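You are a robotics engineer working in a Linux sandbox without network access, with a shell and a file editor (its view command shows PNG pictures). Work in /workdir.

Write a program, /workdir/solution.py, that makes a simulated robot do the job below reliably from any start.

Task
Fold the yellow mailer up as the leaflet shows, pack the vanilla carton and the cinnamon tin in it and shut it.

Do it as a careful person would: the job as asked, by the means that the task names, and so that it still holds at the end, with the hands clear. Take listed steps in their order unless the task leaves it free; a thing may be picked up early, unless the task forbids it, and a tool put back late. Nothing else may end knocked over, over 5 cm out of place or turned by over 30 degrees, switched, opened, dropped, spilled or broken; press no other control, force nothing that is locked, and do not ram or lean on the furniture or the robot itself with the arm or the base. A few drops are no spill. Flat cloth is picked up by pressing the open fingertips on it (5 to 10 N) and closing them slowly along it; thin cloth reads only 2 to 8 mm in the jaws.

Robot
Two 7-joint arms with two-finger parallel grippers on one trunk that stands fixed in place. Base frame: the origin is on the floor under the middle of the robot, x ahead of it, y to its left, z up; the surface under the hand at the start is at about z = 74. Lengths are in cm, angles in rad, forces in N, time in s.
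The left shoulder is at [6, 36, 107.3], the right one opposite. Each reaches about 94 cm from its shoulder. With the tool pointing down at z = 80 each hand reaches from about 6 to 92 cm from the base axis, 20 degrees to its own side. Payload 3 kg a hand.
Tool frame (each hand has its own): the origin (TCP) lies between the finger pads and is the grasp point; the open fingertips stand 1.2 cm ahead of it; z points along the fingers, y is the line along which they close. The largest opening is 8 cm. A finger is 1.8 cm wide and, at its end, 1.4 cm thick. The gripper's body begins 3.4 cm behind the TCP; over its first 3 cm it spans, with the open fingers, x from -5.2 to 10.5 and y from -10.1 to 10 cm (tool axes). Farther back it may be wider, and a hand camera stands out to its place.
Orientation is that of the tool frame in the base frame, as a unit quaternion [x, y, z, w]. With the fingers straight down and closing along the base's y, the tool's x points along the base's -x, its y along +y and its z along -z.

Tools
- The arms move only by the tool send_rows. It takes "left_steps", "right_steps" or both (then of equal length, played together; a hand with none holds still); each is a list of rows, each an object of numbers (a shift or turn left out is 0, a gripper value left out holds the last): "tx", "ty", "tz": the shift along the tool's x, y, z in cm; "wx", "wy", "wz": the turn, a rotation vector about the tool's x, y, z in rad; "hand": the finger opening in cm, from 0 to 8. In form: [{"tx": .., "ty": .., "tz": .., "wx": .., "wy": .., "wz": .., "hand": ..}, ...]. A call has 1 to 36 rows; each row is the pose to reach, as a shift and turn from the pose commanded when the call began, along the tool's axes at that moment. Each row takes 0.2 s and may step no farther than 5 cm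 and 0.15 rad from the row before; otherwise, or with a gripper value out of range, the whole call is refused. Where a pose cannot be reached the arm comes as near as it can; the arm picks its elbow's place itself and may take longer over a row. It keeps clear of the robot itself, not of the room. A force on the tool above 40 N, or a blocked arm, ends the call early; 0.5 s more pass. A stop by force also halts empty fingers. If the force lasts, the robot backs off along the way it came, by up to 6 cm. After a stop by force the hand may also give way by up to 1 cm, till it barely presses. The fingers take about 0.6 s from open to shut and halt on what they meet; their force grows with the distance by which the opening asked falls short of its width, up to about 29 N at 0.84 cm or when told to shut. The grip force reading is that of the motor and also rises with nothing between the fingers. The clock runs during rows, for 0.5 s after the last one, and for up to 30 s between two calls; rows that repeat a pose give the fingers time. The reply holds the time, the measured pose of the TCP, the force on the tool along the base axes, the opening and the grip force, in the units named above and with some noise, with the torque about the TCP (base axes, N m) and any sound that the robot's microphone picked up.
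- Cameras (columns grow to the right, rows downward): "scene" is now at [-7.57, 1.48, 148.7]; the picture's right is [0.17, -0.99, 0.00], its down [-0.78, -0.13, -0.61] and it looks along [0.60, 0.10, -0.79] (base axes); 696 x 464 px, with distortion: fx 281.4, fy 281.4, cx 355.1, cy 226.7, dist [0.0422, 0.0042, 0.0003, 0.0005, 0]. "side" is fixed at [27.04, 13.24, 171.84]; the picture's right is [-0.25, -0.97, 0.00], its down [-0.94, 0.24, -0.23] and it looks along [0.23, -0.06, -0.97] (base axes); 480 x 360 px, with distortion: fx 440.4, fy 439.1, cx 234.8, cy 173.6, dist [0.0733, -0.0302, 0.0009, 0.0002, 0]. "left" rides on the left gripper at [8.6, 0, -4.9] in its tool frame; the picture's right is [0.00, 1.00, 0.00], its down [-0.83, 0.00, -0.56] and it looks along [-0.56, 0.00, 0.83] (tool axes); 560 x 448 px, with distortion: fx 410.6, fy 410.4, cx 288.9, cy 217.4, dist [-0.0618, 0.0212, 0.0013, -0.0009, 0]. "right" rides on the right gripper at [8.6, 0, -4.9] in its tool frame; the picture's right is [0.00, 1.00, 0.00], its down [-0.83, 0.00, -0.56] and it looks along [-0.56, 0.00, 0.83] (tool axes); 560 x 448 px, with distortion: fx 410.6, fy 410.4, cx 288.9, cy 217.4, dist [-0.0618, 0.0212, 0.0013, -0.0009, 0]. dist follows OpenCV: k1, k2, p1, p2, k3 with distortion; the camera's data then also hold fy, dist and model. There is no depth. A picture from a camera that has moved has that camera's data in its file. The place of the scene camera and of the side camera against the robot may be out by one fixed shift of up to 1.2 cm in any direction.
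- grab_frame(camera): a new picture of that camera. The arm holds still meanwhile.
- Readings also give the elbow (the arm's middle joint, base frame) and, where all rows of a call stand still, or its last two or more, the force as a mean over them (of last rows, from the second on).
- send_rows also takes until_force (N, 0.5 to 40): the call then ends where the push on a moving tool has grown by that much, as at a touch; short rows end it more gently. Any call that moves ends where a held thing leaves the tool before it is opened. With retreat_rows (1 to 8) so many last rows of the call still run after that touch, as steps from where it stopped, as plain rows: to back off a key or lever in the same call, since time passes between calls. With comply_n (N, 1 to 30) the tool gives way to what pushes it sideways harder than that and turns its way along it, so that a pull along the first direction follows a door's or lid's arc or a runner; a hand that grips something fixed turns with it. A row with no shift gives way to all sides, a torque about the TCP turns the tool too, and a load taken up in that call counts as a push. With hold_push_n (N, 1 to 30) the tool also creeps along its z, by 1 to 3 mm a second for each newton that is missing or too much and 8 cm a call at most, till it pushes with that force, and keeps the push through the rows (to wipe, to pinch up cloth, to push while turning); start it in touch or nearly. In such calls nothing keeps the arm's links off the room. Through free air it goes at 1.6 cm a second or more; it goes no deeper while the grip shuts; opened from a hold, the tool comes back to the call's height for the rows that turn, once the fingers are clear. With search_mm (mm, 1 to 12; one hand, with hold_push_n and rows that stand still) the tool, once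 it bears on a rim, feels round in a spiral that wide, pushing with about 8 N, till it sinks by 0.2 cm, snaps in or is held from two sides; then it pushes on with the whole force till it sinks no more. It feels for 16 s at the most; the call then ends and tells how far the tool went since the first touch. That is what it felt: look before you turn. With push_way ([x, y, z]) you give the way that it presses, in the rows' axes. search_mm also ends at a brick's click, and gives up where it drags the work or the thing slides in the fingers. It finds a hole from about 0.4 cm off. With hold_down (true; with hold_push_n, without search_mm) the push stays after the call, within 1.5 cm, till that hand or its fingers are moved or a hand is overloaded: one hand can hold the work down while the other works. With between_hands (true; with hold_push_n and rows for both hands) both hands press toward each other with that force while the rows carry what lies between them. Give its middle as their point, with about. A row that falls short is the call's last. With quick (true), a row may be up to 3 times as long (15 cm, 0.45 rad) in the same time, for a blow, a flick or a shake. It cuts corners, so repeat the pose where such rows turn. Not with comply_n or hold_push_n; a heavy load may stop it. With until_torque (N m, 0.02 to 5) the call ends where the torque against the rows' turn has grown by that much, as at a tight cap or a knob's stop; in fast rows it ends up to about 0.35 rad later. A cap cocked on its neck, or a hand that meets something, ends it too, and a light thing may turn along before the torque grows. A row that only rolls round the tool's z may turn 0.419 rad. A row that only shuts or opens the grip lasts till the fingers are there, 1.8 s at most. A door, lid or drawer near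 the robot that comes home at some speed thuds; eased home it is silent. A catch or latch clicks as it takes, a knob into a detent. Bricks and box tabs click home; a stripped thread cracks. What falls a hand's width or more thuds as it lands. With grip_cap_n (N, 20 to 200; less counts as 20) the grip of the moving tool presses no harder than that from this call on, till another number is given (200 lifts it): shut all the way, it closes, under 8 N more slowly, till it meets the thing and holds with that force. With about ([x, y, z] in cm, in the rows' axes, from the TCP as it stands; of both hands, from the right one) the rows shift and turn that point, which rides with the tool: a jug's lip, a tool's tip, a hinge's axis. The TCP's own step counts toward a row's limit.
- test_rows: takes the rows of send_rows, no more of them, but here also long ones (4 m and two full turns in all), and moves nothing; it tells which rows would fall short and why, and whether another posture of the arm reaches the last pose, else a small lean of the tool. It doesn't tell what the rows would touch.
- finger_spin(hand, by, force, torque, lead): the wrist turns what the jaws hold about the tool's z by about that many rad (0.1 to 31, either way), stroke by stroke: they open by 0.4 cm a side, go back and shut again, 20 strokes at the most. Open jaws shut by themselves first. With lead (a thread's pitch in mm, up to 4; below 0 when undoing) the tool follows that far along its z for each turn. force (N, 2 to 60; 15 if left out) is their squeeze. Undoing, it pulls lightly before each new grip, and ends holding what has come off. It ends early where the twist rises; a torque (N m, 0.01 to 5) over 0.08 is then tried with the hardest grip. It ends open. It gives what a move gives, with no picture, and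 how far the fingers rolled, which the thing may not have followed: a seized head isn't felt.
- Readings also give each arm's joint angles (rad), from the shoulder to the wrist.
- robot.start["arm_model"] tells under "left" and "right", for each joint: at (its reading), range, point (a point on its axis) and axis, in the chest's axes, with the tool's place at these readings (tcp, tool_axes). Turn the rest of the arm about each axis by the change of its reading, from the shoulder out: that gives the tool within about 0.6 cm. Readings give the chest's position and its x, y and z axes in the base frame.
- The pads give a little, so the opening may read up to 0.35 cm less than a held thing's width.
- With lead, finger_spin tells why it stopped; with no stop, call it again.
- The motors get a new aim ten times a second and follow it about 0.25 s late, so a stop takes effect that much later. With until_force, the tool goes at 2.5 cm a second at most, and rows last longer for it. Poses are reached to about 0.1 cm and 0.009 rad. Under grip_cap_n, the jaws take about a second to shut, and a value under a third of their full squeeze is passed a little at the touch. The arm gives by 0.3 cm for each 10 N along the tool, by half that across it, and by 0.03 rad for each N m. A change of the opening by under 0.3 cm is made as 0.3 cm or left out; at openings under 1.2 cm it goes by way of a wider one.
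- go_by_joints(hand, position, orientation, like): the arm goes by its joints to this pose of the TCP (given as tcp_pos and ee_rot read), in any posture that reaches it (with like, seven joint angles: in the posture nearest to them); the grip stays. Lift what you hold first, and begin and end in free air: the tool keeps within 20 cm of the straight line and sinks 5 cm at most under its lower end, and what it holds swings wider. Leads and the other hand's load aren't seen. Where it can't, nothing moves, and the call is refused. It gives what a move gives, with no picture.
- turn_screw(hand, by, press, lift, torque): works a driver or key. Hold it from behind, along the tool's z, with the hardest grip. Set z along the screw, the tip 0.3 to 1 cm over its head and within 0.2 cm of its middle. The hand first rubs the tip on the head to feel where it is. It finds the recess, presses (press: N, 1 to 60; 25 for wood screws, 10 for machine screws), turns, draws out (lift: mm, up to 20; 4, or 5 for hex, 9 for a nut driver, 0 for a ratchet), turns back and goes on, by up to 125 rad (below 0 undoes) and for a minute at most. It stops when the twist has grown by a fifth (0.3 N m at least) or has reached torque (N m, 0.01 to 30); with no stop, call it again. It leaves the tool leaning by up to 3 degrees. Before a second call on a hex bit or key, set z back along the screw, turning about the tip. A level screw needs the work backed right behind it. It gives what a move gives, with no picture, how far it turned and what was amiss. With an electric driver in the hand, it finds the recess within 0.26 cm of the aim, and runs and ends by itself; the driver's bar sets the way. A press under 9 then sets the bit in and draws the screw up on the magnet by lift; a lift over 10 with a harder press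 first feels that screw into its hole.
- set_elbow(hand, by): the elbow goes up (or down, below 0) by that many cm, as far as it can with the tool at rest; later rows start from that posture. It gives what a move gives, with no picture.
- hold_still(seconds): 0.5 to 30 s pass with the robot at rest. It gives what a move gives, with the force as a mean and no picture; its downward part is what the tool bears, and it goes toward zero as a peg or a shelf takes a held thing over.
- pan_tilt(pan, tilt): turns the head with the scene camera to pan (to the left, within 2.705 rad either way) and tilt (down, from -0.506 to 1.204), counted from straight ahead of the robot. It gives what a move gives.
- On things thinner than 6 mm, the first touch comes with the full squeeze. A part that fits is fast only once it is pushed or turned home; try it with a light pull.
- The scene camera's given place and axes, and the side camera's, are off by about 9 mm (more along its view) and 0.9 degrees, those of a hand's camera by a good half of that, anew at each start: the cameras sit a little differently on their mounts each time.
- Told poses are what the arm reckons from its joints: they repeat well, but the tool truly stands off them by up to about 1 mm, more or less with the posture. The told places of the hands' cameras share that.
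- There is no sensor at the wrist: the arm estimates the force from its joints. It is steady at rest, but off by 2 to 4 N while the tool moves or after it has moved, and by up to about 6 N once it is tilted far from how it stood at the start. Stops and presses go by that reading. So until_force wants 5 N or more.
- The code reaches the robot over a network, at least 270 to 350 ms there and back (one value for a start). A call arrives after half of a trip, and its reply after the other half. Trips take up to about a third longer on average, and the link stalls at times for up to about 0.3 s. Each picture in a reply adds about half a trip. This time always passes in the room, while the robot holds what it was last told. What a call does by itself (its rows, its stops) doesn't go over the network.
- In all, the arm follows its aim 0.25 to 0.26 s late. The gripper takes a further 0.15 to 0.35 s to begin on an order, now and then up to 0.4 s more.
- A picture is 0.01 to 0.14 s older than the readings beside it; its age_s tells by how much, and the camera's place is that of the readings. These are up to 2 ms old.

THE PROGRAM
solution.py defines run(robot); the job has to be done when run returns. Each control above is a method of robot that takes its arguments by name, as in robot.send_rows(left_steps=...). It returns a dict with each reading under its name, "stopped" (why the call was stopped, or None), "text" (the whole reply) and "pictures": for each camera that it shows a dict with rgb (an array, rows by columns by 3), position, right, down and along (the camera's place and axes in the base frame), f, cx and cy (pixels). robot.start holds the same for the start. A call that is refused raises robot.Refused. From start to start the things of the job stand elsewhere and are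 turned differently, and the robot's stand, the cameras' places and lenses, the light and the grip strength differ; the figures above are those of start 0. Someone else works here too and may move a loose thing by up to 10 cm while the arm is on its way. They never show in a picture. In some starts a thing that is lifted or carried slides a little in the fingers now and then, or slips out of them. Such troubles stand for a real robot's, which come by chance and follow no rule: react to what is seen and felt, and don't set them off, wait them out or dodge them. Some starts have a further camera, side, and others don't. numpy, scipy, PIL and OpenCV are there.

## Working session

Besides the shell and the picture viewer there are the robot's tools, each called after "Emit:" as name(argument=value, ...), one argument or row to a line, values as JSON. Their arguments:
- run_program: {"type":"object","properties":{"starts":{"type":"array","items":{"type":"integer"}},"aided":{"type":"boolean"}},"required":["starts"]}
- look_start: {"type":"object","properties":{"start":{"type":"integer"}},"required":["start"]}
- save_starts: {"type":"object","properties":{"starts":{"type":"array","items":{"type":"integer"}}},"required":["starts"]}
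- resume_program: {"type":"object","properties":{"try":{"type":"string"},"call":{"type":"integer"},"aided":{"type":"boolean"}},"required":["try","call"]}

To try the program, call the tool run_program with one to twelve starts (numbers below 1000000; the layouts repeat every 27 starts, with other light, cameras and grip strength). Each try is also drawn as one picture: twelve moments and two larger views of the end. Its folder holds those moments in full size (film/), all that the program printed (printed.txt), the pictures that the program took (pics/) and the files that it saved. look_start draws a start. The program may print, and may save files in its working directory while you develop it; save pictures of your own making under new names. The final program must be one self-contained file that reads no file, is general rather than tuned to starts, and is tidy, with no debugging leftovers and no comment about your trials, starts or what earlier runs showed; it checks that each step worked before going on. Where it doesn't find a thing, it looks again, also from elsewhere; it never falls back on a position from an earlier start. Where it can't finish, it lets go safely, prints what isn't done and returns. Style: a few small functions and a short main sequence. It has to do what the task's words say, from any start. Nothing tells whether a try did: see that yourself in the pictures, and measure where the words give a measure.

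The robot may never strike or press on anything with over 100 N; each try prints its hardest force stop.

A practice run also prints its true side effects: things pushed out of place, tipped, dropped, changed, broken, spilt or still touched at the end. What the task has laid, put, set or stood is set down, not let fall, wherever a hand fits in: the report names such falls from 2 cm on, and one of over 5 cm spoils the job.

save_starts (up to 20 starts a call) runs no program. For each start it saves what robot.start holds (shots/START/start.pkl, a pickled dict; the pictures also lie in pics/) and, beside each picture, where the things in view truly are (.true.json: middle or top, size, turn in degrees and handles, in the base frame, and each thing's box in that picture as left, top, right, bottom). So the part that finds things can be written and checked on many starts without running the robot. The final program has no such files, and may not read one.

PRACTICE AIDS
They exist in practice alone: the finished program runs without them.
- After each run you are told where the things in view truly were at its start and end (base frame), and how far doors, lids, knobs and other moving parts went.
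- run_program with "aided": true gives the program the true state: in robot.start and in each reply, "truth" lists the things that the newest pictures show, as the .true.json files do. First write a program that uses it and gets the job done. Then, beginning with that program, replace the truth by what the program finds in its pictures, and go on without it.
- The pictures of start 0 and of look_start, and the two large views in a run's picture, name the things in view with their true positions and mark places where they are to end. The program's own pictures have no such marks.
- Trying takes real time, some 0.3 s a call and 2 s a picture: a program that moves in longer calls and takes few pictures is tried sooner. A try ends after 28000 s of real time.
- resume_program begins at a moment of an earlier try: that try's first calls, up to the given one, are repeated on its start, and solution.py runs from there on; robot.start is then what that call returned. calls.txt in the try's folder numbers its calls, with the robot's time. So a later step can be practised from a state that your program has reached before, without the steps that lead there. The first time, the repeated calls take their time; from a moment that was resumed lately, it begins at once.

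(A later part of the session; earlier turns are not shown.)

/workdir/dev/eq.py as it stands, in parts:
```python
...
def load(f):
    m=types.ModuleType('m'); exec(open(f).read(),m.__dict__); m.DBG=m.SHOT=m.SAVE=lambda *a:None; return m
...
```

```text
truly, at the start (base frame, cm): yellow mailer middle [58.1, -1.9, 74.1], turned -82.0 degrees; vanilla carton middle [59.1, 27.4, 74.8], turned -146.0 degrees; yellow mailer inside top [58.5, -1.8, 74.3], turned -82.0 degrees; cinnamon tin middle [58.7, -29.8, 74.8], turned -165.0 degrees; yellow mailer left inner wall middle [55.6, 16.3, 74.1], turned to 0.0 degrees (shut 90.0, open 0.0); yellow mailer left wall top middle [56.1, 13.1, 74.1], turned to 0.0 degrees (shut 90.0, open 0.0); yellow mailer left back ear middle [64.8, 10.0, 74.1], turned to 0.0 degrees (shut 90.0, open 0.0); yellow mailer left outer wall middle [56.5, 9.8, 74.1], turned to -0.0 degrees (shut 90.0, open 0.0); hinge pin middle [65.7, 46.5, 74.8], turned -90.0 degrees; yellow mailer left lid wing middle [73.2, 10.1, 74.1], turned to 0.0 degrees (shut 90.0, open 0.0); heat dial middle [75.5, 43.5, 74.8], turned -90.0 degrees; yellow mailer left front ear middle [48.5, 7.8, 74.1], turned to -0.0 degrees (shut 90.0, open 0.0); yellow mailer right inner wall middle [60.5, -20.0, 74.1], turned to 0.0 degrees (shut 90.0, open 0.0); yellow mailer right wall top middle [60.1, -16.8, 74.1], turned to 0.0 degrees (shut 90.0, open 0.0); yellow mailer right front ear middle [51.4, -13.7, 74.1], turned to -0.0 degrees (shut 90.0, open 0.0); yellow mailer back wall middle [66.4, -0.8, 74.1], turned to -0.0 degrees (shut 90.0, open 0.0)
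truly, at the end (base frame, cm): yellow mailer middle [54.7, -1.9, 74.1], turned -89.0 degrees; vanilla carton middle [55.6, 1.1, 75.1], turned -178.0 degrees; yellow mailer inside top [55.1, -1.9, 74.3], turned -89.0 degrees; cinnamon tin middle [54.9, -5.1, 75.1], turned -178.0 degrees; shredding drum middle [62.5, -49.5, 79.5], turned -90.0 degrees; hinge pin middle [65.7, 46.5, 74.8], turned -90.0 degrees; grater housing middle [72.5, -49.0, 79.0], turned -90.0 degrees; yellow dish middle [52.0, -49.0, 76.1], turned -90.0 degrees; heat dial middle [75.5, 43.5, 74.8], turned -90.0 degrees; drip tray middle [66.7, 56.0, 75.0], turned -90.0 degrees; grater column middle [53.5, -61.0, 77.7], turned -90.0 degrees; overflow ring middle [82.0, 53.5, 74.5], turned -90.0 degrees; yellow mailer right wall top middle [54.8, -10.4, 80.0], turned to 93.9 degrees (shut 90.0, open 0.0); yellow mailer right outer wall middle [54.8, -10.7, 77.1], turned to 89.6 degrees (shut 90.0, open 0.0); yellow mailer right back ear middle [57.7, -10.4, 76.9], turned to 89.5 degrees (shut 90.0, open 0.0); yellow mailer right inner wall middle [54.7, -10.0, 77.1], turned to 85.4 degrees (shut 90.0, open 0.0)
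truly, parts that move: yellow mailer left inner wall turns from 90 (shut) to 0 (open) degrees: 0 at the start, 0 to 107.5 on the way, 88.1 at the end; yellow mailer left wall top turns from 90 (shut) to 0 (open) degrees: 0 at the start, 0 to 99.3 on the way, 91.3 at the end; yellow mailer left back ear turns from 90 (shut) to 0 (open) degrees: 0 at the start, -1.2 to 157.8 on the way, 89.5 at the end; yellow mailer left outer wall turns from 90 (shut) to 0 (open) degrees: -0 at the start, -1.1 to 90.4 on the way, 89.5 at the end; yellow mailer left lid wing turns from 90 (shut) to 0 (open) degrees: 0 at the start, 0 to 172 on the way, 94.2 at the end; yellow mailer left front ear turns from 90 (shut) to 0 (open) degrees: -0 at the start, -0 to 160.2 on the way, 89.5 at the end; yellow mailer right inner wall turns from 90 (shut) to 0 (open) degrees: 0 at the start, 0 to 109 on the way, 85.4 at the end; yellow mailer right wall top turns from 90 (shut) to 0 (open) degrees: 0 at the start, 0 to 99.1 on the way, 93.9 at the end
Done: the mailer is folded, packed and shut.

start 27013: the program ran to its end; ended at 813 s after 329 calls; force stops 0; side effects: none; picture: runs/109_start27013/film.png
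truly, at the start (base frame, cm): yellow mailer middle [60.3, 8.0, 74.1], turned 134.0 degrees; vanilla carton middle [76.7, 20.5, 74.8], turned -155.0 degrees; yellow mailer inside top [60.0, 7.7, 74.3], turned 134.0 degrees; cinnamon tin middle [68.3, -32.4, 74.8], turned -90.0 degrees; yellow mailer right front ear middle [58.6, 21.5, 74.1], turned to -0.0 degrees (shut 90.0, open 0.0); yellow mailer right inner wall middle [47.5, 21.1, 74.1], turned to 0.0 degrees (shut 90.0, open 0.0); yellow mailer right wall top middle [49.8, 18.8, 74.1], turned to 0.0 degrees (shut 90.0, open 0.0); yellow mailer right outer wall middle [52.1, 16.5, 74.1], turned to -0.0 degrees (shut 90.0, open 0.0); hinge pin middle [65.7, 46.5, 74.8], turned -90.0 degrees; yellow mailer front wall middle [66.3, 13.8, 74.1], turned to 0.0 degrees (shut 90.0, open 0.0); yellow mailer right back ear middle [46.8, 10.1, 74.1], turned to 0.0 degrees (shut 90.0, open 0.0); heat dial middle [75.5, 43.5, 74.8], turned -90.0 degrees; yellow mailer left lid wing middle [55.3, -10.6, 74.1], turned to 0.0 degrees (shut 90.0, open 0.0); yellow mailer tuck flap middle [42.9, -9.0, 74.1], turned to -0.0 degrees (shut 90.0, open 0.0); yellow mailer lid middle [48.5, -3.5, 74.1], turned to -0.0 degrees (shut 90.0, open 0.0); drip tray middle [66.7, 56.0, 75.0], turned -90.0 degrees
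truly, at the end (base frame, cm): yellow mailer middle [54.3, -1.8, 74.1], turned -90.0 degrees; vanilla carton middle [55.1, 1.2, 75.1], turned -179.0 degrees; yellow mailer inside top [54.7, -1.8, 74.3], turned -90.0 degrees; shredding drum middle [62.5, -49.5, 79.5], turned -90.0 degrees; hinge pin middle [65.7, 46.5, 74.8], turned -90.0 degrees; grater housing middle [72.5, -49.0, 79.0], turned -90.0 degrees; yellow dish middle [52.0, -49.0, 76.1], turned -90.0 degrees; heat dial middle [75.5, 43.5, 74.8], turned -90.0 degrees; drip tray middle [66.7, 56.0, 75.0], turned -90.0 degrees; grater column middle [53.5, -61.0, 77.7], turned -90.0 degrees; overflow ring middle [82.0, 53.5, 74.5], turned -90.0 degrees; yellow mailer right wall top middle [54.3, -10.3, 80.0], turned to 93.8 degrees (shut 90.0, open 0.0); yellow mailer right outer wall middle [54.3, -10.7, 77.1], turned to 89.6 degrees (shut 90.0, open 0.0); yellow mailer right back ear middle [57.3, -10.3, 76.9], turned to 89.5 degrees (shut 90.0, open 0.0); yellow mailer right inner wall middle [54.3, -10.0, 77.1], turned to 85.5 degrees (shut 90.0, open 0.0); yellow mailer right lid wing middle [54.4, -9.3, 77.7], turned to 95.9 degrees (shut 90.0, open 0.0)
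truly, parts that move: yellow mailer right front ear turns from 90 (shut) to 0 (open) degrees: -0 at the start, -0 to 164.4 on the way, 89.5 at the end; yellow mailer right inner wall turns from 90 (shut) to 0 (open) degrees: 0 at the start, 0 to 109.9 on the way, 85.5 at the end; yellow mailer right wall top turns from 90 (shut) to 0 (open) degrees: 0 at the start, 0 to 98.9 on the way, 93.8 at the end; yellow mailer right outer wall turns from 90 (shut) to 0 (open) degrees: -0 at the start, -2.9 to 90.4 on the way, 89.6 at the end; yellow mailer front wall turns from 90 (shut) to 0 (open) degrees: 0 at the start, -11.9 to 91.4 on the way, 89.3 at the end; yellow mailer right back ear turns from 90 (shut) to 0 (open) degrees: 0 at the start, 0 to 152.6 on the way, 89.5 at the end; yellow mailer left lid wing turns from 90 (shut) to 0 (open) degrees: 0 at the start, 0 to 172 on the way, 95.1 at the end; yellow mailer tuck flap turns from 90 (shut) to 0 (open) degrees: -0 at the start, -0 to 114.7 on the way, 88.1 at the end
Done: the mailer is folded, packed and shut.

start 27016: the program ran to its end; ended at 863 s after 338 calls; force stops 1, the hardest at 40 N; side effects: none; picture: runs/109_start27016/film.png
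truly, at the start (base frame, cm): yellow mailer middle [50.0, -2.5, 74.1], turned 23.0 degrees; vanilla carton middle [64.5, 25.5, 74.8], turned 53.0 degrees; yellow mailer inside top [49.8, -2.1, 74.3], turned 23.0 degrees; cinnamon tin middle [60.5, -23.5, 74.8], turned -45.0 degrees; yellow mailer right lid wing middle [52.5, 16.7, 74.1], turned to 0.0 degrees (shut 90.0, open 0.0); yellow mailer right back ear middle [56.7, 9.4, 74.1], turned to 0.0 degrees (shut 90.0, open 0.0); shredding drum middle [52.5, -49.5, 79.5], turned -90.0 degrees; yellow mailer left front ear middle [43.2, -14.3, 74.1], turned to -0.0 degrees (shut 90.0, open 0.0); yellow mailer lid middle [43.5, 12.8, 74.1], turned to -0.0 degrees (shut 90.0, open 0.0); yellow mailer front wall middle [53.2, -10.1, 74.1], turned to 0.0 degrees (shut 90.0, open 0.0); grater housing middle [62.5, -49.0, 79.0], turned -90.0 degrees; yellow mailer tuck flap middle [40.4, 19.9, 74.1], turned to -0.0 degrees (shut 90.0, open 0.0); yellow mailer right wall top middle [63.8, 3.5, 74.1], turned to 0.0 degrees (shut 90.0, open 0.0); yellow mailer right inner wall middle [66.8, 4.7, 74.1], turned to 0.0 degrees (shut 90.0, open 0.0); yellow mailer right outer wall middle [60.8, 2.2, 74.1], turned to -0.0 degrees (shut 90.0, open 0.0); yellow mailer back wall middle [46.7, 5.2, 74.1], turned to -0.0 degrees (shut 90.0, open 0.0)
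truly, at the end (base frame, cm): yellow mailer middle [49.7, -1.7, 74.2], turned -89.0 degrees; vanilla carton middle [50.5, 1.1, 75.1], turned 0.0 degrees; yellow mailer inside top [50.1, -1.7, 74.3], turned -89.0 degrees; cinnamon tin middle [50.3, -5.2, 75.2], turned 1.0 degrees; grater housing middle [62.5, -49.0, 79.0], turned -90.0 degrees; shredding drum middle [52.5, -49.5, 79.5], turned -90.0 degrees; heat dial middle [65.5, 43.5, 74.8], turned -90.0 degrees; hinge pin middle [55.7, 46.5, 74.8], turned -90.0 degrees; drip tray middle [56.7, 56.0, 75.0], turned -90.0 degrees; overflow ring middle [72.0, 53.5, 74.5], turned -90.0 degrees; yellow dish middle [42.0, -49.0, 76.1], turned -90.0 degrees; grater column middle [43.5, -61.0, 77.7], turned -90.0 degrees; yellow mailer right wall top middle [49.8, -10.2, 80.0], turned to 94.9 degrees (shut 90.0, open 0.0); grater base middle [58.5, -68.0, 76.0], turned -90.0 degrees; yellow mailer right back ear middle [52.8, -10.2, 76.9], turned to 89.5 degrees (shut 90.0, open 0.0); yellow mailer right outer wall middle [49.8, -10.6, 77.1], turned to 89.6 degrees (shut 90.0, open 0.0)
truly, parts that move: yellow mailer right lid wing turns from 90 (shut) to 0 (open) degrees: 0 at the start, -2.6 to 172 on the way, 101.5 at the end; yellow mailer right back ear turns from 90 (shut) to 0 (open) degrees: 0 at the start, 0 to 151.7 on the way, 89.5 at the end; yellow mailer left front ear turns from 90 (shut) to 0 (open) degrees: -0 at the start, -1.5 to 166.4 on the way, 89.5 at the end; yellow mailer lid turns from 90 (shut) to 0 (open) degrees: -0 at the start, -0.8 to 91.5 on the way, 91.5 at the end; yellow mailer front wall turns from 90 (shut) to 0 (open) degrees: 0 at the start, -11 to 90.9 on the way, 89.2 at the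 end; yellow mailer tuck flap turns from 90 (shut) to 0 (open) degrees: -0 at the start, -0 to 115.9 on the way, 88.1 at the end; yellow mailer right wall top turns from 90 (shut) to 0 (open) degrees: 0 at the start, -0.4 to 98.1 on the way, 94.9 at the end; yellow mailer right inner wall turns from 90 (shut) to 0 (open) degrees: 0 at the start, 0 to 110 on the way, 85.4 at the end
Done: the mailer is folded, packed and shut.

start 27020: the program ran to its end; ended at 802 s after 326 calls; force stops 0; side effects: none; picture: runs/109_start27020/film.png
truly, at the start (base frame, cm): yellow mailer middle [44.5, -8.7, 74.1], turned -81.0 degrees; vanilla carton middle [53.9, 17.1, 74.8], turned 95.0 degrees; yellow mailer inside top [44.9, -8.6, 74.3], turned -81.0 degrees; cinnamon tin middle [58.1, -24.6, 74.8], turned 17.0 degrees; yellow mailer right inner wall middle [47.4, -26.8, 74.1], turned to 0.0 degrees (shut 90.0, open 0.0); yellow mailer right wall top middle [46.9, -23.6, 74.1], turned to 0.0 degrees (shut 90.0, open 0.0); yellow mailer right back ear middle [54.4, -18.1, 74.1], turned to 0.0 degrees (shut 90.0, open 0.0); yellow mailer right outer wall middle [46.4, -20.3, 74.1], turned to -0.0 degrees (shut 90.0, open 0.0); shredding drum middle [52.5, -54.5, 79.5], turned -90.0 degrees; yellow mailer right lid wing middle [62.5, -15.8, 74.1], turned to 0.0 degrees (shut 90.0, open 0.0); grater housing middle [62.5, -54.0, 79.0], turned -90.0 degrees; yellow mailer right front ear middle [38.1, -20.7, 74.1], turned to -0.0 degrees (shut 90.0, open 0.0); yellow mailer left lid wing middle [59.3, 3.7, 74.1], turned to 0.0 degrees (shut 90.0, open 0.0); yellow mailer back wall middle [52.8, -7.3, 74.1], turned to -0.0 degrees (shut 90.0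, open 0.0); yellow dish middle [42.0, -54.0, 76.1], turned -90.0 degrees; yellow mailer left back ear middle [50.9, 3.4, 74.1], turned to 0.0 degrees (shut 90.0, open 0.0)
truly, at the end (base frame, cm): yellow mailer middle [49.8, -2.0, 74.2], turned -89.0 degrees; vanilla carton middle [49.8, 1.0, 75.1], turned 180.0 degrees; yellow mailer inside top [50.2, -2.0, 74.3], turned -89.0 degrees; cinnamon tin middle [50.1, -5.3, 75.2], turned 1.0 degrees; heat dial middle [65.5, 38.5, 74.8], turned -90.0 degrees; hinge pin middle [55.7, 41.5, 74.8], turned -90.0 degrees; grater housing middle [62.5, -54.0, 79.0], turned -90.0 degrees; shredding drum middle [52.5, -54.5, 79.5], turned -90.0 degrees; drip tray middle [56.7, 51.0, 75.0], turned -90.0 degrees; overflow ring middle [72.0, 48.5, 74.5], turned -90.0 degrees; yellow dish middle [42.0, -54.0, 76.1], turned -90.0 degrees; yellow mailer right wall top middle [49.9, -10.5, 80.0], turned to 94.9 degrees (shut 90.0, open 0.0); grater column middle [43.5, -66.0, 77.7], turned -90.0 degrees; yellow mailer right back ear middle [52.9, -10.5, 76.9], turned to 89.5 degrees (shut 90.0, open 0.0); yellow mailer right outer wall middle [49.9, -10.8, 77.1], turned to 89.6 degrees (shut 90.0, open 0.0); yellow mailer right inner wall middle [49.9, -10.2, 77.1], turned to 85.4 degrees (shut 90.0, open 0.0)
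truly, parts that move: yellow mailer right inner wall turns from 90 (shut) to 0 (open) degrees: 0 at the start, 0 to 109.6 on the way, 85.4 at the end; yellow mailer right wall top turns from 90 (shut) to 0 (open) degrees: 0 at the start, 0 to 98.2 on the way, 94.9 at the end; yellow mailer right back ear turns from 90 (shut) to 0 (open) degrees: 0 at the start, 0 to 150.8 on the way, 89.5 at the end; yellow mailer right outer wall turns from 90 (shut) to 0 (open) degrees: -0 at the start, -2.8 to 90.4 on the way, 89.6 at the end; yellow mailer right lid wing turns from 90 (shut) to 0 (open) degrees: 0 at the start, 0 to 172 on the way, 101.5 at the end; yellow mailer right front ear turns from 90 (shut) to 0 (open) degrees: -0 at the start, -0 to 165.8 on the way, 89.5 at the end; yellow mailer left lid wing turns from 90 (shut) to 0 (open) degrees: 0 at the start, 0 to 172 on the way, 101.6 at the end; yellow mailer back wall turns from 90 (shut) to 0 (open) degrees: -0 at the start, -0 to 138.1 on the way, 91.2 at the end
Done: the mailer is folded, packed and shut.

start 27021: the program ran to its end; ended at 464 s after 193 calls; force stops 3, the hardest at 41 N; side effects: none; picture: runs/109_start27021/film.png
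truly, at the start (base frame, cm): yellow mailer middle [55.2, -2.6, 74.1], turned -46.0 degrees; vanilla carton middle [51.3, 21.6, 74.8], turned -65.0 degrees; yellow mailer inside top [55.5, -2.3, 74.3], turned -46.0 degrees; cinnamon tin middle [57.6, -30.6, 74.8], turned -93.0 degrees; yellow mailer left lid wing middle [60.4, 16.0, 74.1], turned to 0.0 degrees (shut 90.0, open 0.0); shredding drum middle [52.5, -49.5, 79.5], turned -90.0 degrees; heat dial middle [65.5, 43.5, 74.8], turned -90.0 degrees; yellow mailer left back ear middle [53.6, 11.0, 74.1], turned to 0.0 degrees (shut 90.0, open 0.0); yellow mailer tuck flap middle [72.8, 14.3, 74.1], turned to -0.0 degrees (shut 90.0, open 0.0); hinge pin middle [55.7, 46.5, 74.8], turned -90.0 degrees; yellow mailer lid middle [67.1, 8.9, 74.1], turned to -0.0 degrees (shut 90.0, open 0.0); yellow mailer right front ear middle [56.8, -16.1, 74.1], turned to -0.0 degrees (shut 90.0, open 0.0); grater housing middle [62.5, -49.0, 79.0], turned -90.0 degrees; yellow dish middle [42.0, -49.0, 76.1], turned -90.0 degrees; yellow mailer back wall middle [61.2, 3.2, 74.1], turned to -0.0 degrees (shut 90.0, open 0.0); yellow mailer left inner wall middle [42.5, 10.7, 74.1], turned to 0.0 degrees (shut 90.0, open 0.0)
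truly, at the end (base frame, cm): yellow mailer middle [50.4, -1.8, 74.1], turned -90.0 degrees; vanilla carton middle [67.3, 27.0, 74.8], turned -1.0 degrees; yellow mailer inside top [50.8, -1.8, 74.3], turned -90.0 degrees; cinnamon tin middle [67.0, -25.0, 74.8], turned -180.0 degrees; yellow mailer tuck flap middle [58.2, -1.8, 93.0], turned to 0.6 degrees (shut 90.0, open 0.0); yellow mailer right lid wing middle [57.3, -11.6, 85.3], turned to 1.4 degrees (shut 90.0, open 0.0); yellow mailer left lid wing middle [57.2, 8.1, 85.3], turned to 0.8 degrees (shut 90.0, open 0.0); yellow mailer right wall top middle [50.5, -10.3, 80.2], turned to 73.8 degrees (shut 90.0, open 0.0); yellow mailer lid middle [57.3, -1.8, 85.2], turned to 0.3 degrees (shut 90.0, open 0.0); yellow mailer left front ear middle [44.5, 9.0, 76.9], turned to -1.4 degrees (shut 90.0, open 0.0); yellow mailer right inner wall middle [50.5, -10.0, 77.3], turned to 105.2 degrees (shut 90.0, open 0.0); yellow mailer right outer wall middle [50.5, -10.7, 77.1], turned to 89.7 degrees (shut 90.0, open 0.0); yellow mailer right front ear middle [47.1, -10.3, 77.3], turned to 89.6 degrees (shut 90.0, open 0.0); yellow mailer right back ear middle [53.9, -10.3, 77.2], turned to 89.4 degrees (shut 90.0, open 0.0); yellow mailer left back ear middle [53.8, 7.1, 77.2], turned to 80.8 degrees (shut 90.0, open 0.0); yellow mailer front wall middle [44.6, -1.8, 77.0], turned to 82.2 degrees (shut 90.0, open 0.0)
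truly, parts that move: yellow mailer left lid wing turns from 90 (shut) to 0 (open) degrees: 0 at the start, 0 to 0.8 on the way, 0.8 at the end; yellow mailer left back ear turns from 90 (shut) to 0 (open) degrees: 0 at the start, -0.6 to 156.2 on the way, 80.8 at the end; yellow mailer tuck flap turns from 90 (shut) to 0 (open) degrees: -0 at the start, -0 to 0.7 on the way, 0.6 at the end; yellow mailer lid turns from 90 (shut) to 0 (open) degrees: -0 at the start, -0 to 2.3 on the way, 0.3 at the end; yellow mailer right front ear turns from 90 (shut) to 0 (open) degrees: -0 at the start, -0 to 162.8 on the way, 89.6 at the end; yellow mailer back wall turns from 90 (shut) to 0 (open) degrees: -0 at the start, -0 to 137.9 on the way, 82.5 at the end; yellow mailer left inner wall turns from 90 (shut) to 0 (open) degrees: 0 at the start, 0 to 0 on the way, 0 at the end; yellow mailer right inner wall turns from 90 (shut) to 0 (open) degrees: 0 at the start, 0 to 113.6 on the way, 105.2 at the end
Not done: fold the mailer, pack the vanilla carton, pack the cinnamon tin, shut the mailer (a hand is blocked).

start 27023: the program ran to its end; ended at 834 s after 329 calls; force stops 0; side effects: none; picture: runs/109_start27023/film.png
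truly, at the start (base frame, cm): yellow mailer middle [52.9, -14.2, 74.1], turned 46.0 degrees; vanilla carton middle [46.6, 26.7, 74.8], turned 13.0 degrees; yellow mailer inside top [52.6, -13.9, 74.3], turned 46.0 degrees; cinnamon tin middle [39.6, -36.6, 74.8], turned -138.0 degrees; yellow mailer right lid wing middle [47.9, 4.5, 74.1], turned to 0.0 degrees (shut 90.0, open 0.0); yellow mailer right back ear middle [54.6, -0.7, 74.1], turned to 0.0 degrees (shut 90.0, open 0.0); yellow mailer lid middle [41.0, -2.6, 74.1], turned to -0.0 degrees (shut 90.0, open 0.0); yellow mailer tuck flap middle [35.4, 2.8, 74.1], turned to -0.0 degrees (shut 90.0, open 0.0); yellow mailer left front ear middle [51.2, -27.7, 74.1], turned to -0.0 degrees (shut 90.0, open 0.0); yellow mailer back wall middle [46.9, -8.4, 74.1], turned to -0.0 degrees (shut 90.0, open 0.0); yellow mailer left outer wall middle [44.6, -22.6, 74.1], turned to -0.0 degrees (shut 90.0, open 0.0); yellow mailer left wall top middle [42.3, -25.0, 74.1], turned to 0.0 degrees (shut 90.0, open 0.0); yellow mailer left inner wall middle [40.1, -27.3, 74.1], turned to 0.0 degrees (shut 90.0, open 0.0); shredding drum middle [52.5, -49.5, 79.5], turned -90.0 degrees; yellow mailer right outer wall middle [61.1, -5.7, 74.1], turned to -0.0 degrees (shut 90.0, open 0.0); yellow mailer right wall top middle [63.4, -3.4, 74.1], turned to 0.0 degrees (shut 90.0, open 0.0)
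truly, at the end (base frame, cm): yellow mailer middle [49.7, -1.8, 74.1], turned -90.0 degrees; vanilla carton middle [50.5, 1.1, 75.1], turned 1.0 degrees; yellow mailer inside top [50.1, -1.8, 74.3], turned -90.0 degrees; cinnamon tin middle [50.1, -5.1, 75.1], turned -180.0 degrees; grater housing middle [62.5, -49.0, 79.0], turned -90.0 degrees; shredding drum middle [52.5, -49.5, 79.5], turned -90.0 degrees; heat dial middle [65.5, 43.5, 74.8], turned -90.0 degrees; hinge pin middle [55.7, 46.5, 74.8], turned -90.0 degrees; drip tray middle [56.7, 56.0, 75.0], turned -90.0 degrees; overflow ring middle [72.0, 53.5, 74.5], turned -90.0 degrees; yellow dish middle [42.0, -49.0, 76.1], turned -90.0 degrees; grater column middle [43.5, -61.0, 77.7], turned -90.0 degrees; yellow mailer right wall top middle [49.8, -10.3, 80.0], turned to 93.7 degrees (shut 90.0, open 0.0); grater base middle [58.5, -68.0, 76.0], turned -90.0 degrees; yellow mailer right back ear middle [52.7, -10.3, 76.9], turned to 89.5 degrees (shut 90.0, open 0.0); yellow mailer right outer wall middle [49.8, -10.7, 77.1], turned to 89.5 degrees (shut 90.0, open 0.0)
truly, parts that move: yellow mailer right lid wing turns from 90 (shut) to 0 (open) degrees: 0 at the start, -2.4 to 172 on the way, 101.6 at the end; yellow mailer right back ear turns from 90 (shut) to 0 (open) degrees: 0 at the start, 0 to 149.9 on the way, 89.5 at the end; yellow mailer lid turns from 90 (shut) to 0 (open) degrees: -0 at the start, -0 to 91.4 on the way, 91.4 at the end; yellow mailer tuck flap turns from 90 (shut) to 0 (open) degrees: -0 at the start, -0 to 115.8 on the way, 88.2 at the end; yellow mailer left front ear turns from 90 (shut) to 0 (open) degrees: -0 at the start, -1.5 to 163.8 on the way, 89.5 at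 the end; yellow mailer back wall turns from 90 (shut) to 0 (open) degrees: -0 at the start, -0 to 137.5 on the way, 91.1 at the end; yellow mailer left outer wall turns from 90 (shut) to 0 (open) degrees: -0 at the start, -2.3 to 90.4 on the way, 89.5 at the end; yellow mailer left wall top turns from 90 (shut) to 0 (open) degrees: 0 at the start, 0 to 99.3 on the way, 92 at the end
Done: the mailer is folded, packed and shut.
```

```bash
cd /workdir && cat > dev/mont2.py <<'EOF'
import sys,glob,json,cv2,numpy as np
def crop(p,c=(50,0,77),w=62,h=55,s=1.7):
    j=json.load(open(p[:-4]+'.json')); im=cv2.imread(p)
    d=np.array(c)-j['position']; x,y,z=(d@np.array(j[k]) for k in('right','down','along')); u,v=int(j['cx']+j['f']*x/z),int(j['cy']+j['f']*y/z)
    return cv2.resize(im[v-h:v+h-15,u-w:u+w],None,fx=s,fy=s,interpolation=cv2.INTER_CUBIC)
tiles=[]
for d in sorted(glob.glob(f'/workdir/runs/{sys.argv[1]}_start*')):
    a=sorted(glob.glob(d+'/pics/*_scene.png')); t=np.hstack([crop(a[-4]),crop(a[-1])]); cv2.putText(t,d.split('start')[1],(4,20),0,.6,(255,255,255),2); tiles.append(t)
while len(tiles)%3: tiles.append(tiles[0]*0)
cv2.imwrite('/workdir/v/mont.png',np.vstack([np.hstack(tiles[k:k+3]) for k in range(0,len(tiles),3)]))
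EOF
python3 dev/mont2.py 109; tail -32 runs/109_start27021/calls.txt | paste - - - -; ls runs/109_start27021/film; awk '{d=$2-p; p=$2; printf "%s:%.1f%s ", $1,d,($4=="send_rows"?"":substr($4,1,2))} END{print ""}' runs/109_start27016/calls.txt | cut -d' ' -f150-290
```

```text
162 372.0 s send_rows	163 376.2 s send_rows	164 379.6 s send_rows	165 381.8 s send_rows
166 383.1 s send_rows	167 385.9 s send_rows	168 387.5 s send_rows	169 390.3 s send_rows
170 394.4 s send_rows	171 395.8 s send_rows	172 397.6 s send_rows	173 400.4 s send_rows
174 404.6 s send_rows	175 406.4 s send_rows	176 409.2 s send_rows	177 413.4 s send_rows
178 415.2 s send_rows	179 418.1 s send_rows	180 422.3 s send_rows	181 424.1 s send_rows
182 426.9 s send_rows	183 431.0 s send_rows	184 432.8 s send_rows	185 435.6 s send_rows
186 439.9 s send_rows	187 441.3 s send_rows	188 442.9 s send_rows	189 444.7 s send_rows
190 452.7 s send_rows	191 454.4 s send_rows	192 456.0 s send_rows	193 464.0 s send_rows
00_0s.png
01_32s.png
02_70s.png
03_88s.png
04_116s.png
05_151s.png
06_154s.png
07_193s.png
08_264s.png
09_336s.png
10_398s.png
11_464s.png
150:2.4 151:1.1 152:3.8 153:2.2 154:2.4 155:2.1 156:3.1 157:3.0 158:2.6 159:2.3 160:3.5 161:1.9 162:3.9 163:1.1go 164:1.1 165:5.3 166:4.7 167:2.0 168:6.0 169:1.9 170:1.8 171:2.3 172:3.3 173:2.8go 174:2.1 175:3.7 176:3.8 177:3.2 178:2.4 179:3.5 180:1.9 181:3.7 182:1.1go 183:2.8 184:6.3 185:1.9 186:2.6 187:2.4 188:3.3 189:1.2go 190:1.0 191:5.5 192:2.3 193:2.6 194:3.7 195:2.7 196:4.4 197:2.6 198:4.3 199:3.6 200:3.0 201:1.6 202:2.9 203:2.1 204:1.3 205:2.8 206:4.4 207:2.7 208:2.1 209:2.7 210:2.2 211:2.2go 212:1.5 213:1.2 214:5.8 215:1.9 216:1.9 217:2.3 218:3.4 219:1.2go 220:3.7 221:2.4 222:2.3 223:2.1 224:3.1 225:2.0 226:3.7 227:1.1go 228:5.2 229:4.5 230:1.9 231:5.1 232:4.6 233:2.7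 234:4.3 235:3.5 236:2.3 237:1.5 238:3.6 239:2.3 240:1.3 241:2.9 242:4.2 243:1.9 244:2.0 245:2.7 246:2.3 247:2.3go 248:1.0 249:1.9 250:2.3 251:2.9 252:2.9 253:3.4 254:1.4go 255:0.3gr 256:2.3 257:0.4gr 258:4.0 259:1.7 260:3.3 261:0.4gr 262:6.4 263:2.0 264:2.2 265:3.1 266:2.0 267:1.1go 268:0.5gr 269:1.0gr 270:2.2 271:0.4gr 272:3.0 273:1.7 274:3.1 275:0.3gr 276:5.6 277:2.1 278:1.9 279:3.0 280:1.9 281:1.2go 282:0.4gr 283:7.0 284:1.5 285:2.2 286:1.9 287:1.1 288:4.9 289:4.1 290:3.6
```

View /workdir/v/mont.png

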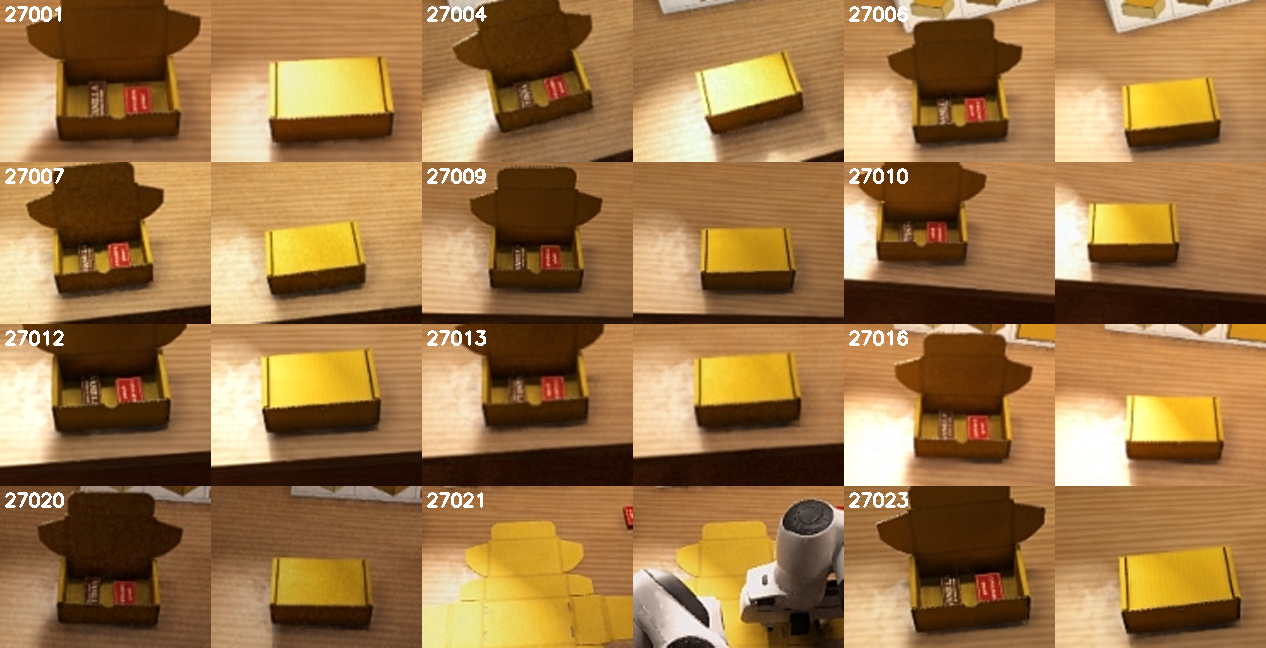

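View /workdir/runs/109_start27021/film.png

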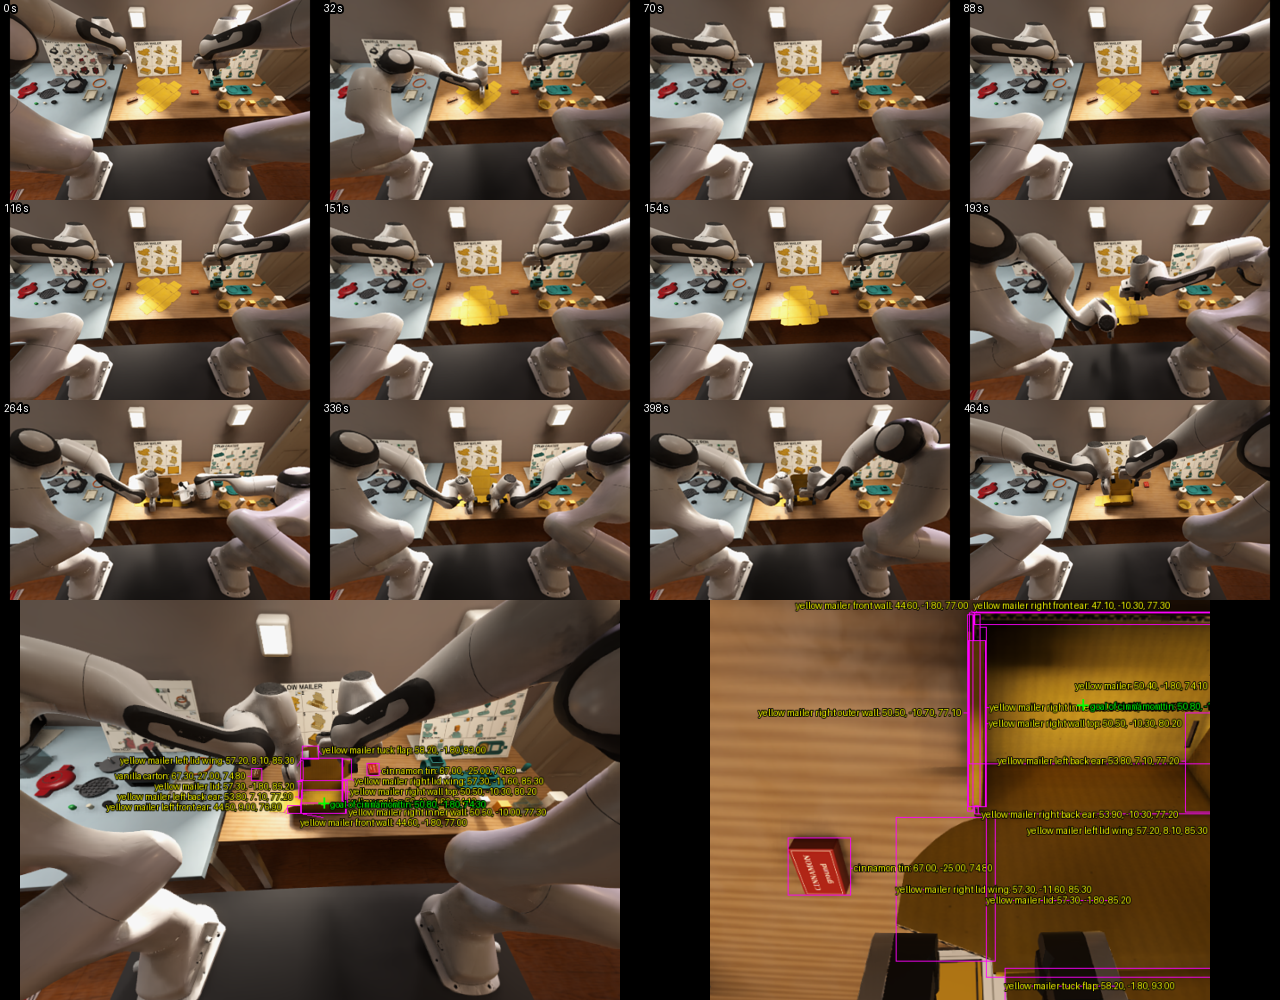

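```bash
cd /workdir; cmp solution.py dev/final_v6.py && echo same; wc -l solution.py; ls; ls -d */109* 2>/dev/null | head -20
```

```text
same
1400 solution.py
__pycache__
dev
dev_075
dev_v4
dev_v5
ls_truth.py
pics
runs
shots
solution.py
start0
v
runs/109_start27001
runs/109_start27004
runs/109_start27006
runs/109_start27007
runs/109_start27009
runs/109_start27010
runs/109_start27012
runs/109_start27013
runs/109_start27016
runs/109_start27020
runs/109_start27021
runs/109_start27023
```

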